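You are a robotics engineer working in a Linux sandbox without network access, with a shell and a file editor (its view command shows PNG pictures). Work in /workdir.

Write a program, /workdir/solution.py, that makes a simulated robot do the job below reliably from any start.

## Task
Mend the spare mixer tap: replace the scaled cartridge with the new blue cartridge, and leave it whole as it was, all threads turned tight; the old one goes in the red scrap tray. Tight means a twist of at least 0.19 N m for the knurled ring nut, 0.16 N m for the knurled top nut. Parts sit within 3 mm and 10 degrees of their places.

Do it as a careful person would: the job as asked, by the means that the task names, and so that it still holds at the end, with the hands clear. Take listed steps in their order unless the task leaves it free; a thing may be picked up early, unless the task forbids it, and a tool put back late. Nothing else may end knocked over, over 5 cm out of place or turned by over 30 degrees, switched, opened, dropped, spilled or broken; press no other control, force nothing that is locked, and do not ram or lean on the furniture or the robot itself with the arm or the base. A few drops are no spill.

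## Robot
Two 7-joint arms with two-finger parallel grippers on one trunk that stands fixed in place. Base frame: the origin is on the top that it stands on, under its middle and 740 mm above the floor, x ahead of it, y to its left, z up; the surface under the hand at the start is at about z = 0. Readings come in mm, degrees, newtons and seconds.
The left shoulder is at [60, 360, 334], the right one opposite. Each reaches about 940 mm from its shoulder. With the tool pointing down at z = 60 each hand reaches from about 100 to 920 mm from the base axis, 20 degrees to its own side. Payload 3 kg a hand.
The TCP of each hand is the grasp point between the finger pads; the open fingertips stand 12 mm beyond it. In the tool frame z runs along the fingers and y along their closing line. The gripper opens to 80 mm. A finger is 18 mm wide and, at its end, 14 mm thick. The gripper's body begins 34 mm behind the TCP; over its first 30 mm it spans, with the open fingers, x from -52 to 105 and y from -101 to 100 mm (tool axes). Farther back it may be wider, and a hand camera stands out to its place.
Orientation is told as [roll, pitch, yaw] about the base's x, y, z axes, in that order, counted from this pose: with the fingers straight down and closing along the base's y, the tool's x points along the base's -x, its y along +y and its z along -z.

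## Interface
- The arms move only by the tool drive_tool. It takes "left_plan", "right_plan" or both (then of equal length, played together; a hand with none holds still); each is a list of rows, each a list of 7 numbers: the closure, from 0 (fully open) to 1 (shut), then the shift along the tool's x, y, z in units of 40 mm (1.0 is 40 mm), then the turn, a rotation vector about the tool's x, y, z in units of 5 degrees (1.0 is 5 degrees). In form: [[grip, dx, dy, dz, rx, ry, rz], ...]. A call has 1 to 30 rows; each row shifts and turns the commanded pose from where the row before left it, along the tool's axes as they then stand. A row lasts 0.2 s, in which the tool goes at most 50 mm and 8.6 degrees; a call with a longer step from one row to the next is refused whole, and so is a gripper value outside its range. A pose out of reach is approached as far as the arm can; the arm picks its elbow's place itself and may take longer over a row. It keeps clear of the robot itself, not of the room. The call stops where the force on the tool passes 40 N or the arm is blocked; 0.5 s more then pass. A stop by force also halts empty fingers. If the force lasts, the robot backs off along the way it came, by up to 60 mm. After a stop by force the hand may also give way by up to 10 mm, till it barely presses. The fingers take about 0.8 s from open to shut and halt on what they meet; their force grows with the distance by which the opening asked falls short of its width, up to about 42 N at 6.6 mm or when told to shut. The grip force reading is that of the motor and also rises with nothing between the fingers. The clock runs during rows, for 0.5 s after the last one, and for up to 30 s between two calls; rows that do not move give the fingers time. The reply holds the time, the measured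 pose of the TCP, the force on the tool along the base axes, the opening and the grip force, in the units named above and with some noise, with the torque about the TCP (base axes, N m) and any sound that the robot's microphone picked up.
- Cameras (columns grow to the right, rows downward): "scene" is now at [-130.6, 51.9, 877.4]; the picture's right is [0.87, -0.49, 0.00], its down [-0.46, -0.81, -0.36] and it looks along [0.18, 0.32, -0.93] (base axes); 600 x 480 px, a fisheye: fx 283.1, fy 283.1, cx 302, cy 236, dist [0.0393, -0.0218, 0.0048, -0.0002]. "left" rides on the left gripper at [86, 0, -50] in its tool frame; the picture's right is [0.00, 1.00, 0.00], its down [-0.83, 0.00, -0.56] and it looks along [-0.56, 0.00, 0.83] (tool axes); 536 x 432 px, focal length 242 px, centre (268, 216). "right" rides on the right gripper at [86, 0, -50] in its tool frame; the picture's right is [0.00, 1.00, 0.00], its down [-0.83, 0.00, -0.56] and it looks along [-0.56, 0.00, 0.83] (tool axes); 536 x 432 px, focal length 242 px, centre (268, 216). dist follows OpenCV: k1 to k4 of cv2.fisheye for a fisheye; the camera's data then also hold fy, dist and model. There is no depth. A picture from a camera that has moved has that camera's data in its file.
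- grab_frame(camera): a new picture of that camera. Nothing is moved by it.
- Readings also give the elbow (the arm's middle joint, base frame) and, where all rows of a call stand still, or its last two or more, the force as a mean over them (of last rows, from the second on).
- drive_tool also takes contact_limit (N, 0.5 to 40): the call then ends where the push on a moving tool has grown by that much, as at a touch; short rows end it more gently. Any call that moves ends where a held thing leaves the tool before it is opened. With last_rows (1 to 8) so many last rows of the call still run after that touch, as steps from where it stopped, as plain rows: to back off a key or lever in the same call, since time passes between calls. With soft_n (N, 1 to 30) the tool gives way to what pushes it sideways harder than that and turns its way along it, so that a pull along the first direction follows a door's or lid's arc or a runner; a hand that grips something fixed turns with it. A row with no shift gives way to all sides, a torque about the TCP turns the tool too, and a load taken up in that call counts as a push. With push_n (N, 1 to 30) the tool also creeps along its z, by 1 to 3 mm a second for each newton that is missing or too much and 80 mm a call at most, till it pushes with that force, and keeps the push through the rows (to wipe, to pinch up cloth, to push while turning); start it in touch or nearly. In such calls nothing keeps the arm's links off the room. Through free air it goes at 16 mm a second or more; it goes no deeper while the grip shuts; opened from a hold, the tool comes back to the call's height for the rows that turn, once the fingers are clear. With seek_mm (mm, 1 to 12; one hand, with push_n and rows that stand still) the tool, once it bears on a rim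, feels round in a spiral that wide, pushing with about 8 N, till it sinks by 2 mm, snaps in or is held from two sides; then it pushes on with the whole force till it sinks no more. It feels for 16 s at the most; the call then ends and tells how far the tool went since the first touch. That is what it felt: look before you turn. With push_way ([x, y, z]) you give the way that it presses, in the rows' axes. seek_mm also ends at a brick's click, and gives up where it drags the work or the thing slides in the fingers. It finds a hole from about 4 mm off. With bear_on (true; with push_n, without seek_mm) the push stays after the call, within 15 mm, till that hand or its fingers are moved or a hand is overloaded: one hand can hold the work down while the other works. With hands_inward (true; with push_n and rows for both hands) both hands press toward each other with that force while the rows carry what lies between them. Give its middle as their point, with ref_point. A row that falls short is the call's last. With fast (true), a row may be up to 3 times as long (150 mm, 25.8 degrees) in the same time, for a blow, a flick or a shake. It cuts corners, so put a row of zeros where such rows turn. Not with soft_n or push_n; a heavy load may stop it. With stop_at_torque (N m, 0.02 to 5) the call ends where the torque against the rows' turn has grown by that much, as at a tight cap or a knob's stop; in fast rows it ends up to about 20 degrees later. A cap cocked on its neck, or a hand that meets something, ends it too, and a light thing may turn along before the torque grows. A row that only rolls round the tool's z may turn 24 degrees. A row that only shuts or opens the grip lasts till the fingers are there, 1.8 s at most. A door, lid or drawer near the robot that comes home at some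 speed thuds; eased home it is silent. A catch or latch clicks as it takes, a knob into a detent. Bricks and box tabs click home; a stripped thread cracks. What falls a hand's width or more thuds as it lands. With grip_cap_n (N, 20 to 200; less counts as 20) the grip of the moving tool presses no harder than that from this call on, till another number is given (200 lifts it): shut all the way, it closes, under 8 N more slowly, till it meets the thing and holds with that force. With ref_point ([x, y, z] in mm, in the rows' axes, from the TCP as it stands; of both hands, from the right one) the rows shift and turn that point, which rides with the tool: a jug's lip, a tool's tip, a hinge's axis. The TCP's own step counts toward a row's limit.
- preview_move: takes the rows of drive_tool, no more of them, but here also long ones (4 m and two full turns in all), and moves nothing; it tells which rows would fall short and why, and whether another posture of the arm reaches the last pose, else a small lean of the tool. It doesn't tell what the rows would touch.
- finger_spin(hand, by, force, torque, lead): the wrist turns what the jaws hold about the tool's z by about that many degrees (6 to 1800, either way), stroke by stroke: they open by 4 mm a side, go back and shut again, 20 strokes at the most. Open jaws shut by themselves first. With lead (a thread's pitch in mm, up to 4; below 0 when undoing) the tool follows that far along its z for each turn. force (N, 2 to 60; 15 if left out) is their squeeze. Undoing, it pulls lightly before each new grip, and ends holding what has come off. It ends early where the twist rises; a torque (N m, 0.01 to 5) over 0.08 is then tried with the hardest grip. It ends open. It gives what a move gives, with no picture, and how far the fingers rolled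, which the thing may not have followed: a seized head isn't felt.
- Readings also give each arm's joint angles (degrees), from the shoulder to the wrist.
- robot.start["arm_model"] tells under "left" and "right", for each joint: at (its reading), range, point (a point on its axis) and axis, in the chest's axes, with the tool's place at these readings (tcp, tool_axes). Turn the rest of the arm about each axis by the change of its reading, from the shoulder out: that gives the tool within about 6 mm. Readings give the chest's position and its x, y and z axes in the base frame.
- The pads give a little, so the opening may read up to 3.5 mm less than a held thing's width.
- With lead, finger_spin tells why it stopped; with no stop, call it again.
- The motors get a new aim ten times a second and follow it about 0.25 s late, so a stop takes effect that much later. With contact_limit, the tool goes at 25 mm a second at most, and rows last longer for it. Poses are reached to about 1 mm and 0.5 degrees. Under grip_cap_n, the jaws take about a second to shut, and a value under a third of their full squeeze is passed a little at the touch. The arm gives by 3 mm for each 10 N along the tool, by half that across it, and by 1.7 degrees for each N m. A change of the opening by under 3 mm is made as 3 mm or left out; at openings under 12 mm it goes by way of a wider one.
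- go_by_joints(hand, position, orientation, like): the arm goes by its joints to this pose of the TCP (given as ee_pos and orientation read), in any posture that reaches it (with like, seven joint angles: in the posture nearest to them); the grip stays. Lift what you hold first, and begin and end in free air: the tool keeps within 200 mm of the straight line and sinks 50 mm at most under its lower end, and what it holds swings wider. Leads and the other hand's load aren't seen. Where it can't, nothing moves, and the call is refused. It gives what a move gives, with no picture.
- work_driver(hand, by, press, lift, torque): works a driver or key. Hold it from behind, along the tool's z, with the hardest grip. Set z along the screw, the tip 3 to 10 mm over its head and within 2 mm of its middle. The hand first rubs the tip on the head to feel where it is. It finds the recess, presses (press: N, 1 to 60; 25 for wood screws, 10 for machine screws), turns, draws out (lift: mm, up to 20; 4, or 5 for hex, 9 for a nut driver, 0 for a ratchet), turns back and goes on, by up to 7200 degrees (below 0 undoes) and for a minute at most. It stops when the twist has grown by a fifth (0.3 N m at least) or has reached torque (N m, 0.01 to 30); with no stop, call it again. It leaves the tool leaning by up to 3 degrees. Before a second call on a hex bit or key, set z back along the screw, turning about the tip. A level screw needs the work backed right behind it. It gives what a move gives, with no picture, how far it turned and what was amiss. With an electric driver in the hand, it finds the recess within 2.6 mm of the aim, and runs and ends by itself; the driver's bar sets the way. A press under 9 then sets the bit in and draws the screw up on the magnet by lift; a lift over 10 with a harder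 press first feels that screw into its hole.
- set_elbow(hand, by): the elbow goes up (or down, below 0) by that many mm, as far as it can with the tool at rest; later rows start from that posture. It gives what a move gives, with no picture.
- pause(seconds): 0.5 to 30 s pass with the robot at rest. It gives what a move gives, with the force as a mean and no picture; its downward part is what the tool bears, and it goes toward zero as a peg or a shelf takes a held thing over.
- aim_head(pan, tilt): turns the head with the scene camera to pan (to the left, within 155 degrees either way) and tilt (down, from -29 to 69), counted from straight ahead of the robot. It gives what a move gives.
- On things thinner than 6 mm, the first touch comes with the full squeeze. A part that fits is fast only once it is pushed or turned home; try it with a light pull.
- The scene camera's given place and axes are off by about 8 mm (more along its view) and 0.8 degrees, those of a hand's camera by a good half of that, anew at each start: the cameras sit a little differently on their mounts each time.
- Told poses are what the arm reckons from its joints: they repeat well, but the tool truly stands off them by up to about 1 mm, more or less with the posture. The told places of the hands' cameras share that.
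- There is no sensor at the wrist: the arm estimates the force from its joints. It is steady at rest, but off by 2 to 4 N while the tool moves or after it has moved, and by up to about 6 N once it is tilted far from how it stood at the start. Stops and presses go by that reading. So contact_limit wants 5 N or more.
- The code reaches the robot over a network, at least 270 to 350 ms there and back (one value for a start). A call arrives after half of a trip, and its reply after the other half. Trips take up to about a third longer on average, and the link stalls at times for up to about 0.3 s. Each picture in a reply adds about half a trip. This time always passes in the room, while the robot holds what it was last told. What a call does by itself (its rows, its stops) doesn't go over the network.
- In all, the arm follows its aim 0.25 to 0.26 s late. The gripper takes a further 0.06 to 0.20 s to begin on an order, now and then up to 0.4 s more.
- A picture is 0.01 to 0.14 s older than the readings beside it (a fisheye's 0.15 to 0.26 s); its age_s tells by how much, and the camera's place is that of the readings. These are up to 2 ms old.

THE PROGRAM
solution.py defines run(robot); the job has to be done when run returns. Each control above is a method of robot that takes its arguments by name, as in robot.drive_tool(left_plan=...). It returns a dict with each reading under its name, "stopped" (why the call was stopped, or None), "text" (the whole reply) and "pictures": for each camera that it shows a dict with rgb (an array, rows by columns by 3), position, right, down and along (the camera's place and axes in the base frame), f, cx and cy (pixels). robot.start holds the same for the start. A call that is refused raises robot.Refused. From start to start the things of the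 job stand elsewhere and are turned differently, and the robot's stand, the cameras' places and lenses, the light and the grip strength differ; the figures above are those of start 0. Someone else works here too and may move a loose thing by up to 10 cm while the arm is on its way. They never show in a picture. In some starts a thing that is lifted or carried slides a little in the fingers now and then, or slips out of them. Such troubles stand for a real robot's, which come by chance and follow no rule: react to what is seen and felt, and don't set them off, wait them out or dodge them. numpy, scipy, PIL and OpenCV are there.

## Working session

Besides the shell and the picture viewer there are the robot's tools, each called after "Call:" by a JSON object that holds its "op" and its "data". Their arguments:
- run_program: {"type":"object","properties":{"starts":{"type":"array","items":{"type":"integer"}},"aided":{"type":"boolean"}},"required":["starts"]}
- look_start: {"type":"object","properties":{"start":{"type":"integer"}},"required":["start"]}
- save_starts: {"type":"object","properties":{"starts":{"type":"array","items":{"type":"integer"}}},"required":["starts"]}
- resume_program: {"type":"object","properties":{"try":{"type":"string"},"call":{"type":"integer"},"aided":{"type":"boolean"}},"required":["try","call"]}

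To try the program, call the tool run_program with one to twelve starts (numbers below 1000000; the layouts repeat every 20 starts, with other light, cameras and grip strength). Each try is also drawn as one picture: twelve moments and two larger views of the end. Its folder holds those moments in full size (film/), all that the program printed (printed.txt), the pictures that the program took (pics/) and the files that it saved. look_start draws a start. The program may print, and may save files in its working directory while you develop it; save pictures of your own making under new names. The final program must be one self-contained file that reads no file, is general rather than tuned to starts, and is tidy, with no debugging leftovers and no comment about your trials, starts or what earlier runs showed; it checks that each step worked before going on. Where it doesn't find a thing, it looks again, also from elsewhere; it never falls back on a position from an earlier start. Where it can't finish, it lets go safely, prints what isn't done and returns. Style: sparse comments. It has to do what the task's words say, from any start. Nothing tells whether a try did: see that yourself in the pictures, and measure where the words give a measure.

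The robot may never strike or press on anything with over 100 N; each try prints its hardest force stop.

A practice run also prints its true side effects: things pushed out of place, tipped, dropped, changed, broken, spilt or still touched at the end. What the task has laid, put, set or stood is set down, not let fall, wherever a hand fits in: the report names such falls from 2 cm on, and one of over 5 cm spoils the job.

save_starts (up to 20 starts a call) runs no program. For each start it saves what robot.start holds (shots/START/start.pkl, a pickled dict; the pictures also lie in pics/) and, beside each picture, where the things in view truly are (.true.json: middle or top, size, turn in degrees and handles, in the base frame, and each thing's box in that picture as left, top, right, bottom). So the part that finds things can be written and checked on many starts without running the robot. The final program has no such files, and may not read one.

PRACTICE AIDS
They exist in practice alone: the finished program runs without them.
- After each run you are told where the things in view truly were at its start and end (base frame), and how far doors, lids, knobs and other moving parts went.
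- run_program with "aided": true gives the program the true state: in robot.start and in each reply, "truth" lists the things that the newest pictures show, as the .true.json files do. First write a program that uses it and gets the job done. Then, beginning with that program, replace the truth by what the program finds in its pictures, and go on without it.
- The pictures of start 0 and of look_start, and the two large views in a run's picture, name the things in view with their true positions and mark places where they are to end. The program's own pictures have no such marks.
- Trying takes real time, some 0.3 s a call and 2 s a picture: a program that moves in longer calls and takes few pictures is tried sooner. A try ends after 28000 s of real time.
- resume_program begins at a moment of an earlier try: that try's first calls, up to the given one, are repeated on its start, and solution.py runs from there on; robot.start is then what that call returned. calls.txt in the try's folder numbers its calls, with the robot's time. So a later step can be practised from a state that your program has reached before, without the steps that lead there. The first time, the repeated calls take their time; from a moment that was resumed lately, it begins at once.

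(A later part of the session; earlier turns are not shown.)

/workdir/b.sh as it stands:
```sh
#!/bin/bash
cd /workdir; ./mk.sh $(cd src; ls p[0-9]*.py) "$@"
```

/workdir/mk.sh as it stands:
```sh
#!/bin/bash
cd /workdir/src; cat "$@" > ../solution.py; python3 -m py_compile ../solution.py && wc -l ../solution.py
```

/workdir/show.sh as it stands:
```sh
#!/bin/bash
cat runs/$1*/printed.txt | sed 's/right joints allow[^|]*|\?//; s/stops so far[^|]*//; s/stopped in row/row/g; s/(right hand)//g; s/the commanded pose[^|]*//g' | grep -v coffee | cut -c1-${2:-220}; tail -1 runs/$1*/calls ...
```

Call:
{"op": "run_program", "data": {"starts": [40,42,43,47,51,58], "aided": true}}

```text
start 40: the program ran to its end; ended at 157 s after 79 calls; force stops 0; side effects: mend top is still touched; picture: runs/025_start40/film.png
truly, at the start (base frame, mm): blue cartridge middle [309.0, 180.0, 36.0], turned 177.0 degrees; loose chrome lever middle [232.0, 35.0, 125.0], turned -90.0 degrees; chrome dome middle [232.0, -5.0, 103.0], turned -90.0 degrees; knurled top nut middle [232.0, -5.0, 141.0], turned -90.0 degrees; mend scrap top [88.0, 142.0, 4.0], turned 17.0 degrees; vent tube middle [412.0, -143.0, 51.0], turned 90.0 degrees; vent tube middle [412.0, -205.0, 51.0], turned 90.0 degrees; tap leaflet middle [520.0, 120.0, 133.0], turned -94.0 degrees; vent tube middle [412.0, -267.0, 51.0], turned 90.0 degrees; vent stand middle [412.0, -205.0, 23.0], turned -90.0 degrees; green baby bottle middle [307.0, -150.0, 55.0], turned -70.0 degrees; yellow baby bottle middle [307.0, -233.0, 55.0], turned -50.0 degrees
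truly, at the end (base frame, mm): blue cartridge middle [309.0, 180.0, 36.0], turned 177.0 degrees; loose chrome lever middle [232.0, 35.0, 123.0], turned -90.0 degrees; knurled top nut middle [129.0, -40.0, 8.0], turned -15.0 degrees; mend scrap top [88.0, 142.0, 4.0], turned 17.0 degrees; yellow hood middle [197.0, -143.0, 23.0], turned 90.0 degrees; red scrap tray middle [88.0, 142.0, 13.0], turned 17.0 degrees; teat middle [197.0, -299.0, 19.0], turned 90.0 degrees; vent tube middle [412.0, -143.0, 51.0], turned 90.0 degrees; vent stand middle [412.0, -205.0, 23.0], turned -90.0 degrees; green hood middle [197.0, -377.0, 23.0], turned 90.0 degrees; tap leaflet middle [520.0, 120.0, 133.0], turned -94.0 degrees
axis [232.17  -5.08   0.  ] [232.05  -5.08   0.03  89.95]
Not done: the top nut did not come to rest

start 42: the program ran to its end; ended at 170 s after 88 calls; force stops 0; side effects: mend top is still touched; picture: runs/025_start42/film.png
truly, at the start (base frame, mm): loose chrome lever middle [282.0, 385.0, 125.0], turned -90.0 degrees; chrome dome middle [282.0, 345.0, 103.0], turned -90.0 degrees; knurled top nut middle [282.0, 345.0, 141.0], turned -90.0 degrees; mend scrap top [282.0, 585.0, 4.0], turned -90.0 degrees; vent tube middle [462.0, 83.0, 51.0], turned 90.0 degrees; vent tube middle [462.0, 145.0, 51.0], turned 90.0 degrees; tap leaflet middle [628.0, 493.0, 133.0], turned -90.0 degrees; vent tube middle [462.0, 207.0, 51.0], turned 90.0 degrees; yellow baby bottle middle [357.0, 117.0, 55.0], turned -50.0 degrees; vent stand middle [462.0, 145.0, 23.0], turned -90.0 degrees; green baby bottle middle [357.0, 200.0, 55.0], turned -70.0 degrees; baby bottle leaflet middle [631.0, -105.0, 133.0], turned -90.0 degrees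; red scrap tray middle [282.0, 585.0, 13.0], turned -90.0 degrees
truly, at the end (base frame, mm): blue cartridge middle [161.0, 576.0, 36.0], turned 18.0 degrees; loose chrome lever middle [282.0, 385.0, 123.0], turned -90.0 degrees; chrome dome middle [282.0, 345.0, 103.0], turned -90.0 degrees; knurled top nut middle [147.0, 12.0, 310.0], turned -154.0 degrees; mend scrap top [282.0, 585.0, 4.0], turned -90.0 degrees; green hood middle [247.0, -27.0, 23.0], turned 90.0 degrees; teat middle [247.0, 51.0, 19.0], turned 90.0 degrees; teat middle [247.0, -105.0, 19.0], turned 90.0 degrees; pink collar middle [247.0, 129.0, 10.0], turned 90.0 degrees; yellow baby bottle middle [357.0, 117.0, 55.0], turned -50.0 degrees; yellow hood middle [247.0, 207.0, 23.0], turned 90.0 degrees; bottle holder middle [357.0, -105.0, 16.0], turned -90.0 degrees; green baby bottle middle [357.0, 200.0, 55.0], turned -70.0 degrees; vent tube middle [462.0, 145.0, 51.0], turned 90.0 degrees; vent tube middle [462.0, 207.0, 51.0], turned 90.0 degrees
axis [281.63 345.19   0.  ] [281.97 345.37   0.01  90.11]
Not done: the arm did not get where it was sent

start 43: the program ran to its end; ended at 712 s after 425 calls; force stops 0; side effects: none; picture: runs/025_start43/film.png
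truly, at the start (base frame, mm): blue cartridge middle [389.0, -26.0, 36.0], turned -111.0 degrees; loose chrome lever middle [282.0, 85.0, 125.0], turned -90.0 degrees; chrome dome middle [282.0, 45.0, 103.0], turned -90.0 degrees; knurled top nut middle [282.0, 45.0, 141.0], turned -90.0 degrees; mend scrap top [282.0, 285.0, 4.0], turned -90.0 degrees; tap leaflet middle [559.0, 237.0, 133.0], turned -83.0 degrees; vent tube middle [462.0, -93.0, 51.0], turned 90.0 degrees; vent tube middle [462.0, -155.0, 51.0], turned 90.0 degrees; vent tube middle [462.0, -217.0, 51.0], turned 90.0 degrees; green baby bottle middle [357.0, -100.0, 55.0], turned -70.0 degrees; vent stand middle [462.0, -155.0, 23.0], turned -90.0 degrees; yellow baby bottle middle [357.0, -183.0, 55.0], turned -50.0 degrees; pan support middle [347.0, 600.0, 22.0], turned -70.0 degrees; red scrap tray middle [282.0, 285.0, 13.0], turned -90.0 degrees; yellow hood middle [247.0, -93.0, 23.0], turned 90.0 degrees
truly, at the end (base frame, mm): blue cartridge middle [379.0, -10.0, 36.0], turned -96.0 degrees; loose chrome lever middle [288.0, 107.0, 106.0], turned -86.0 degrees; chrome dome middle [282.0, 45.0, 103.0], turned -91.0 degrees; knurled top nut middle [282.0, 45.0, 141.0], turned 53.0 degrees; scaled cartridge middle [280.0, 281.0, 40.0], turned -76.0 degrees; mend scrap top [282.0, 285.0, 4.0], turned -90.0 degrees; green baby bottle middle [357.0, -100.0, 55.0], turned -70.0 degrees; yellow hood middle [247.0, -93.0, 23.0], turned 90.0 degrees; vent tube middle [462.0, -93.0, 51.0], turned 90.0 degrees; vent tube middle [462.0, -155.0, 51.0], turned 90.0 degrees; pink collar middle [247.0, -171.0, 10.0], turned 90.0 degrees; red scrap tray middle [282.0, 285.0, 13.0], turned -90.0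 degrees; vent stand middle [462.0, -155.0, 23.0], turned -90.0 degrees; tap leaflet middle [559.0, 237.0, 133.0], turned -83.0 degrees; teat middle [247.0, -249.0, 19.0], turned 90.0 degrees; green hood middle [247.0, -327.0, 23.0], turned 90.0 degrees
axis [281.87  45.26   0.  ] [282.03  44.48   0.02  89.9 ]
new cartridge [390.11 -26.28   0.   160.  ] 0.42354145646095276
new cartridge [380.55   0.32   0.   174.  ] 0.4127403497695923
new cartridge [380.05  -9.52   0.   174.  ] 0.429482638835907
new cartridge foot 68.5 False
ring nut foot 96.9 True
ring nut torque 0.01 0.42 [0.13 0.11 0.09 0.13] -114
dome foot 90.0 True
lever foot 116.5 True
top nut foot 137.7 True
top nut torque 0.08 0.38 [0.15 0.03 0.09 0.17 0.16] -51

start 47: the program ran to its end; ended at 44 s after 25 calls; force stops 0; side effects: none; picture: runs/025_start47/film.png
truly, at the start (base frame, mm): blue cartridge middle [384.0, 281.0, 36.0], turned 162.0 degrees; loose chrome lever middle [282.0, 385.0, 125.0], turned -90.0 degrees; chrome dome middle [282.0, 345.0, 103.0], turned -90.0 degrees; knurled top nut middle [282.0, 345.0, 141.0], turned -90.0 degrees; vent tube middle [462.0, 83.0, 51.0], turned 90.0 degrees; vent tube middle [462.0, 145.0, 51.0], turned 90.0 degrees; vent tube middle [462.0, 207.0, 51.0], turned 90.0 degrees; tap leaflet middle [560.0, 505.0, 133.0], turned -81.0 degrees; vent stand middle [462.0, 145.0, 23.0], turned -90.0 degrees; yellow baby bottle middle [357.0, 117.0, 55.0], turned -50.0 degrees; baby bottle leaflet middle [631.0, -105.0, 133.0], turned -90.0 degrees; green baby bottle middle [357.0, 200.0, 55.0], turned -70.0 degrees; bottle holder middle [357.0, -105.0, 16.0], turned -90.0 degrees; red scrap tray middle [208.0, 570.0, 13.0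], turned 87.0 degrees; teat middle [247.0, 51.0, 19.0], turned 90.0 degrees; yellow hood middle [247.0, 207.0, 23.0], turned 90.0 degrees
truly, at the end (base frame, mm): blue cartridge middle [384.0, 281.0, 36.0], turned 162.0 degrees; loose chrome lever middle [282.0, 385.0, 125.0], turned -90.0 degrees; chrome dome middle [282.0, 345.0, 103.0], turned -90.0 degrees; knurled top nut middle [282.0, 345.0, 141.0], turned -90.0 degrees; mend scrap top [208.0, 570.0, 4.0], turned 87.0 degrees; green baby bottle middle [357.0, 200.0, 55.0], turned -70.0 degrees; yellow hood middle [247.0, 207.0, 23.0], turned 90.0 degrees; vent tube middle [462.0, 207.0, 51.0], turned 90.0 degrees; yellow baby bottle middle [357.0, 117.0, 55.0], turned -50.0 degrees; vent tube middle [462.0, 145.0, 51.0], turned 90.0 degrees; pink collar middle [247.0, 129.0, 10.0], turned 90.0 degrees; vent stand middle [462.0, 145.0, 23.0], turned -90.0 degrees; red scrap tray middle [208.0, 570.0, 13.0], turned 87.0 degrees; tap leaflet middle [560.0, 505.0, 133.0], turned -81.0 degrees; teat middle [247.0, 51.0, 19.0], turned 90.0 degrees; green hood middle [247.0, -27.0, 23.0], turned 90.0 degrees
Not done: the tap was not found

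start 51: the program ran to its end; ended at 645 s after 369 calls; force stops 0; side effects: none; picture: runs/025_start51/film.png
truly, at the start (base frame, mm): blue cartridge middle [164.0, 231.0, 36.0], turned 19.0 degrees; loose chrome lever middle [282.0, 85.0, 125.0], turned -90.0 degrees; chrome dome middle [282.0, 45.0, 103.0], turned -90.0 degrees; knurled top nut middle [282.0, 45.0, 141.0], turned -90.0 degrees; mend scrap top [282.0, 285.0, 4.0], turned -90.0 degrees; tap leaflet middle [625.0, 74.0, 133.0], turned -91.0 degrees; vent tube middle [462.0, -93.0, 51.0], turned 90.0 degrees; vent tube middle [462.0, -155.0, 51.0], turned 90.0 degrees; vent tube middle [462.0, -217.0, 51.0], turned 90.0 degrees; vent stand middle [462.0, -155.0, 23.0], turned -90.0 degrees; pan support middle [347.0, 600.0, 22.0], turned -70.0 degrees; green baby bottle middle [357.0, -100.0, 55.0], turned -70.0 degrees
truly, at the end (base frame, mm): loose chrome lever middle [284.0, 84.0, 125.0], turned -92.0 degrees; chrome dome middle [282.0, 45.0, 103.0], turned -91.0 degrees; knurled top nut middle [282.0, 45.0, 141.0], turned 33.0 degrees; scaled cartridge middle [279.0, 286.0, 40.0], turned -76.0 degrees; mend scrap top [282.0, 285.0, 4.0], turned -90.0 degrees; green baby bottle middle [357.0, -100.0, 55.0], turned -70.0 degrees; yellow hood middle [247.0, -93.0, 23.0], turned 90.0 degrees; vent tube middle [462.0, -93.0, 51.0], turned 90.0 degrees; yellow baby bottle middle [357.0, -183.0, 55.0], turned -50.0 degrees; pink collar middle [247.0, -171.0, 10.0], turned 90.0 degrees; red scrap tray middle [282.0, 285.0, 13.0], turned -90.0 degrees; vent stand middle [462.0, -155.0, 23.0], turned -90.0 degrees; tap leaflet middle [625.0, 74.0, 133.0], turned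 -91.0 degrees; teat middle [247.0, -249.0, 19.0], turned 90.0 degrees; green hood middle [247.0, -327.0, 23.0], turned 90.0 degrees
axis [282.2   44.98   0.  ] [281.93  44.09   0.08  89.9 ]
new cartridge [164.16 231.49   0.   290.  ] 0.4334448575973511
new cartridge foot 71.3 True
ring nut foot 96.7 True
ring nut torque -0.04 0.28 [ 0.1   0.17 -0.04  0.04] -123
ring nut torque 0.0 0.64 [ 0.1   0.17 -0.04  0.04] -109
dome foot 90.3 True
lever foot 117.30000000000001 True
top nut foot 136.9 True
top nut torque 0.14 0.1 [ 0.03 -0.03 -0.01  0.06  0.06] -134
top nut torque -0.11 0.19 [ 0.03 -0.03 -0.01  0.06  0.06] -30
top nut torque 0.06 0.28 [ 0.03 -0.03 -0.01  0.06  0.06] 35

start 58: the program ran to its end; ended at 492 s after 291 calls; force stops 0; side effects: none; picture: runs/025_start58/film.png
truly, at the start (base frame, mm): blue cartridge middle [228.0, 262.0, 36.0], turned -125.0 degrees; loose chrome lever middle [232.0, 35.0, 125.0], turned -90.0 degrees; chrome dome middle [232.0, -5.0, 103.0], turned -90.0 degrees; knurled top nut middle [232.0, -5.0, 141.0], turned -90.0 degrees; mend scrap top [212.0, 157.0, 4.0], turned -4.0 degrees; tap leaflet middle [562.0, 29.0, 133.0], turned -88.0 degrees; vent tube middle [412.0, -143.0, 51.0], turned 90.0 degrees; vent tube middle [412.0, -205.0, 51.0], turned 90.0 degrees; vent tube middle [412.0, -267.0, 51.0], turned 90.0 degrees; vent stand middle [412.0, -205.0, 23.0], turned -90.0 degrees; green baby bottle middle [307.0, -150.0, 55.0], turned -70.0 degrees
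truly, at the end (base frame, mm): loose chrome lever middle [392.0, -64.0, 8.0], turned -170.0 degrees; chrome dome middle [232.0, -5.0, 103.0], turned -93.0 degrees; knurled top nut middle [371.0, 71.0, 8.0], turned 163.0 degrees; scaled cartridge middle [213.0, 152.0, 40.0], turned -34.0 degrees; mend scrap top [212.0, 157.0, 4.0], turned -4.0 degrees; green baby bottle middle [307.0, -150.0, 55.0], turned -70.0 degrees; yellow hood middle [197.0, -143.0, 23.0], turned 90.0 degrees; vent stand middle [412.0, -205.0, 23.0], turned -90.0 degrees; red scrap tray middle [212.0, 157.0, 13.0], turned -4.0 degrees; tap leaflet middle [562.0, 29.0, 133.0], turned -88.0 degrees; yellow baby bottle middle [307.0, -233.0, 55.0], turned -50.0 degrees; pink collar middle [197.0, -221.0, 10.0], turned 90.0 degrees; vent tube middle [412.0, -267.0, 51.0], turned 90.0 degrees; teat middle [197.0, -299.0, 19.0], turned 90.0 degrees; green hood middle [197.0, -377.0, 23.0], turned 90.0 degrees; bottle holder middle [307.0, -455.0, 16.0], turned -90.0 degrees
axis [232.02  -5.46   0.  ] [231.47  -6.4   -0.02  89.86]
new cartridge [229.21 260.52   0.   144.  ] 0.4741421937942505
new cartridge foot 71.6 True
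ring nut foot 96.6 True
ring nut torque -0.02 0.18 [-0.07 -0.03 -0.02 -0.03] -133
ring nut torque 0.14 0.83 [-0.07 -0.03 -0.02 -0.03] -110
dome foot 90.2 True
Not done: the lever was missed
```

```bash
cd /workdir && f(){ sed 's/ tray\[[^ ]* *[^ ]* *[^ ]*//; s/stopped in row//; s/(right hand): the force on the tool changed by.*/touch/' | cut -c1-${1:-230}; }; echo 40; python3 lg.py 025_start40 -6 0 | f; echo 42; python3 lg.py 025_start42 -12 0 | f 260; echo 58;  python3 lg.py 025_start58 0 400 'LOOK.*lever' | sed 's/new\[[^]]*\][^ ]* //; s/ dome.*//' | f;  python3 lg.py 025_start58 -7 0 | f 150
```

```text
40
73 LOOK lay_aside:top nut/clear_tap:top nut/look new[309 180  36]y177t0 lev[232  35 123]y-90t4 dome[232  -5 103]y-90t0 nut[232  -5 160]y54t1 old[231  -5 107]y-90t0  13]y17t0
74 152s r lay_aside:top nut/set_down:top nut/go/swing [130.2 -40.6 177.5] y165 w23.4 F[0 0 0] T-0.03 
75 153s r lay_aside:top nut/set_down:top nut/go/move [131.2 -39.3  30.2] y165 w22.4 F[0 0 1] T-0.08 
76 155s r lay_aside:top nut/set_down:top nut/move [130.4 -39.8  20.1] y165 w22.4 F[0 0 1] T0.00 
77 LOOK lay_aside:top nut/set_down:top nut/look new[309 180  36]y177t0 lev[232  35 123]y-90t4 dome[232  -5 103]y-90t0 nut[129 -39  10]y-15t0  13]y17t0
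78 157s r lay_aside:top nut/set_down:top nut/feel/move [130.6 -39.8  18.2] y165 w22.4 F[0 0 0] T-0.07 STOP  5 touch
42
76 150s r lay_aside:top nut/clear_tap:top nut [281.6 345.3 166.8] y-115 w23.1 F[ 0 -1  0] T0.02 
77 LOOK lay_aside:top nut/clear_tap:top nut/look new[161 576  36]y18t0 lev[282 385 123]y-90t4 dome[282 345 103]y-90t0 nut[281 345 160]y55t0 old[281 345 107]y-90t0
78 152s r lay_aside:top nut/set_down:top nut/go/straighten/move [282.1 345.7 287. ] y-115 w23.1 F[-1  1  0] T-0.08 
79 154s r lay_aside:top nut/set_down:top nut/go/straighten/take_posture [281.2 344.6 285.9] y-115 w22.9 F[-2  0  0] T-0.06 
80 160s r lay_aside:top nut/set_down:top nut/go/swing [148.1   2.4 281.9] y31 w22.9 F[ 0  0 -1] T-0.13 STOP the right upper arm leant on something, up to 38 N | hardest press of base, trunk or arm so far: 36 N | stoppe
81 162s r lay_aside:top nut/set_down:top nut/go/move [148.3   2.7 314.3] y31 w22.9 F[ 1  1 -1] T-0.18 STOP the right upper arm leant on something, up to 55 N | hardest press of base, trunk or arm so far: 36 N | stoppe
82 163s r lay_aside:top nut/set_down:top nut/go/straighten/take_posture [148.1   2.8 315. ] y31 w22.9 F[1 1 0] T-0.16 STOP the right upper arm leant on something, up to 23 N | hardest press of base, trunk or arm so far: 36 N | stoppe
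83 164s r lay_aside:top nut/set_down:top nut/go/swing [147.8   2.4 314.4] y31 w22.9 F[1 1 0] T-0.12 STOP the right upper arm leant on something, up to 21 N | hardest press of base, trunk or arm so far: 36 N | stoppe
84 165s r lay_aside:top nut/set_down:top nut/go/move [147.6   1.6 316.3] y32 w22.9 F[1 1 1] T-0.09 STOP the right upper arm leant on something, up to 37 N | hardest press of base, trunk or arm so far: 36 N | stoppe
85 166s r lay_aside:top nut/set_down:top nut/go/straighten/take_posture [147.6   1.8 317.6] y31 w22.9 F[1 1 1] T-0.07 STOP the right upper arm leant on something, up to 25 N | hardest press of base, trunk or arm so far: 36 N | stoppe
86 168s r lay_aside:top nut/set_down:top nut/go/swing [147.3   1.3 316.6] y32 w22.9 F[1 1 2] T-0.06 STOP the right upper arm leant on something, up to 28 N | hardest press of base, trunk or arm so far: 36 N | stoppe
87 170s r lay_aside:top nut/set_down:top nut/go/move [146.7  12.6 317.2] y32 w22.9 F[-1  1  0] T-0.01 STOP the right upper arm leant on something, up to 47 N | hardest press of base, trunk or arm so far: 47 N | stoppe
58
88 LOOK lift_off:lever/look lev[233  35 123]y-90t4
92 LOOK lay_aside:lever/clear_tap:lever/look lev[232  35 157]y-90t4
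96 LOOK lay_aside:lever/set_down:lever/look lev[376  10  13]y-150t4
99 LOOK lay_aside:lever/set_down:lever/look lev[376  11   8]y-150t0
101 LOOK lay_aside:lever/set_down:lever/look lev[376  11   8]y-150t0
284 LOOK pick_up:lever/look lev[389 -51   8]y-169t0
289 LOOK pick_up:lever/look lev[392 -64   8]y-170t0
284 LOOK pick_up:lever/look new[231  -5 107]y-89t0 lev[389 -51   8]y-169t0 dome[232  -5 103]y-93t0 nut[371  71   8]y163t0
285 485s r pick_up:lever/move [340.3 -11.   26.3] y30 w53.3 F[ 1 -1 -2] T0.02 
286 487s r pick_up:lever/settle [340.7 -11.1  14.3] y30 w53.3 F[2 0 2] T-0.01 
287 488s r pick_up:lever/settle [340.   -9.8  14.2] y30 w53.3 F[1 0 1] T-0.03 
288 490s r pick_up:lever/settle [340.9  -9.7  15.4] y30 w53.3 F[ 2 -2 -1] T-0.02 
289 LOOK pick_up:lever/look new[231  -5 107]y-89t0 lev[392 -64   8]y-170t0 dome[232  -5 103]y-93t0 nut[371  71   8]y163t0
290 492s r pick_up:lever/shut:lever [340.7  -9.6  15.3] y30 w0.0 F[ 2 -2 -2] T-0.06 
```

```bash
cd /workdir && python3 lg.py 025_start43 0 500 'new cart|swap' | grep -v prev | sed 's/ lev\[.*//; s/stopped in row//; s/(right hand): the force on the tool changed by.*/touch/; s/.*\(fetch_cartridge:\|swap\/\)//' | cut -c1-170 | tail -42
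```

```text
set_down:new cartridge/open [379.8  -9.4  49.3] y120 w38.7 F[-2 -1  1] T0.13 
set_down:new cartridge/look new[379  -9  36]y-96t0
set_down:new cartridge/move [379.7 -10.5 109.4] y120 w38.7 F[-1 -1  0] T0.14 
set_down:new cartridge/look new[379  -9  36]y-96t0
new cartridge/views_of/open [379.9 -10.4 109.3] y120 w80.0 F[-1 -1  0] T0.14 
new cartridge/views_of/go/swing [438.1  54.1 149.8] y48 w80.0 F[-1 -2  0] T0.10 
new cartridge/views_of [437.9  53.8 149.8] y48 w80.0 F[-1 -1  0] T0.08 
new cartridge/views_of/look new[379  -9  36]y-96t0
new cartridge/views_of/go/swing [315.8  47.7 262.9] y138 w80.0 F[ 0  0 -1] T0.06 
new cartridge/views_of/go/move [316.8  48.2 150. ] y138 w80.0 F[-2  0  1] T0.17 
new cartridge/views_of [316.3  47.9 149.7] y138 w80.0 F[-1  0  1] T0.18 
new cartridge/views_of/look new[379  -9  36]y-96t0
new cartridge/pick_up:new cartridge/open [316.3  47.9 149.6] y138 w41.0 F[-1  0  1] T0.18 
new cartridge/pick_up:new cartridge/go/swing [380.1 -10.4 149.9] y120 w41.0 F[-2  0  0] T0.23 
new cartridge/pick_up:new cartridge/go/move [380.4  -9.8 109.7] y120 w41.0 F[-1 -2  1] T0.13 
new cartridge/pick_up:new cartridge/look new[379  -9  36]y-96t0
new cartridge/pick_up:new cartridge/move [379.9 -10.2  61.5] y120 w41.0 F[-1 -2  0] T0.20 
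new cartridge/pick_up:new cartridge/settle [379.9 -10.   49.4] y120 w41.0 F[ 0 -2  1] T0.16 
new cartridge/pick_up:new cartridge/look new[379  -9  36]y-96t0
268 432s r rtridge:new cartridge/pick_up:new cartridge/shut:new cartridge [379.8 -10.   49.5] y120 w24.7 F[ 0 -2  1] T0.17 
new cartridge/pick_up:new cartridge/move [380.2 -10.2  68.9] y120 w24.7 F[-2 -1 -2] T0.11 
new cartridge/pick_up:new cartridge/look new[378 -10  56]y-96t0
set_down:new cartridge/go/swing [380.2 -10.   68.8] y120 w24.7 F[-2 -1 -2] T0.12 
set_down:new cartridge/go/move [380.2 -11.1  65.9] y120 w24.7 F[-1 -1  1] T0.16 
set_down:new cartridge/move [380.2 -10.5  55.5] y120 w24.7 F[-1 -1  1] T0.09 
set_down:new cartridge/look new[378 -10  42]y-96t0
set_down:new cartridge/feel/move [380.  -10.3  49.3] y120 w24.7 F[-1  0  1] T0.11 STOP  9 touch
set_down:new cartridge/open [380.  -10.3  49.2] y120 w38.7 F[ 0 -1  1] T0.11 
set_down:new cartridge/look new[379 -10  36]y-96t0
set_down:new cartridge/move [380.1  -9.9 109.6] y120 w38.7 F[-1  0  0] T0.04 
set_down:new cartridge/look new[379 -10  36]y-96t0
fit_on:new cartridge/go/swing [282.2  44.9 167.8] y126 w38.7 F[ 0 -1  0] T0.07 
fit_on:new cartridge [282.3  44.9 167.8] y126 w38.7 F[ 1 -1  0] T0.08 
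fit_on:new cartridge/look new[379 -10  36]y-96t0
fit_on:new cartridge/settle [282.5  45.4 154.9] y126 w38.7 F[-1 -1  1] T0.08 
fit_on:new cartridge/settle [281.4  45.3 154.1] y126 w38.7 F[-1 -1  1] T0.05 
fit_on:new cartridge/settle [282.3  45.4 155. ] y126 w38.7 F[-1  0  0] T0.05 
fit_on:new cartridge/feel/move [282.1  45.1 118. ] y126 w38.7 F[0 1 2] T0.15 
fit_on:new cartridge/look new[379 -10  36]y-96t0
release:new cartridge/open [282.1  45.1 118.2] y126 w35.8 F[0 1 2] T0.15 
release:new cartridge/move [282.2  45.1 172.6] y126 w35.8 F[0 0 0] T0.04 
release:new cartridge/look new[379 -10  36]y-96t0
```

```bash
cd /workdir && wc -l src/*.py dev1.py && cat b.sh
```

```text
    8 src/dev0.py
   38 src/dev1.py
  222 src/p1_arm.py
   97 src/p2_view.py
  225 src/p3_find.py
   73 src/p4_bench.py
   19 src/p5_parts.py
  436 src/p6_job.py
   38 src/x1.py
   25 src/x2.py
    9 src/x3.py
 1190 totalwc: dev1.py: No such file or directory
```

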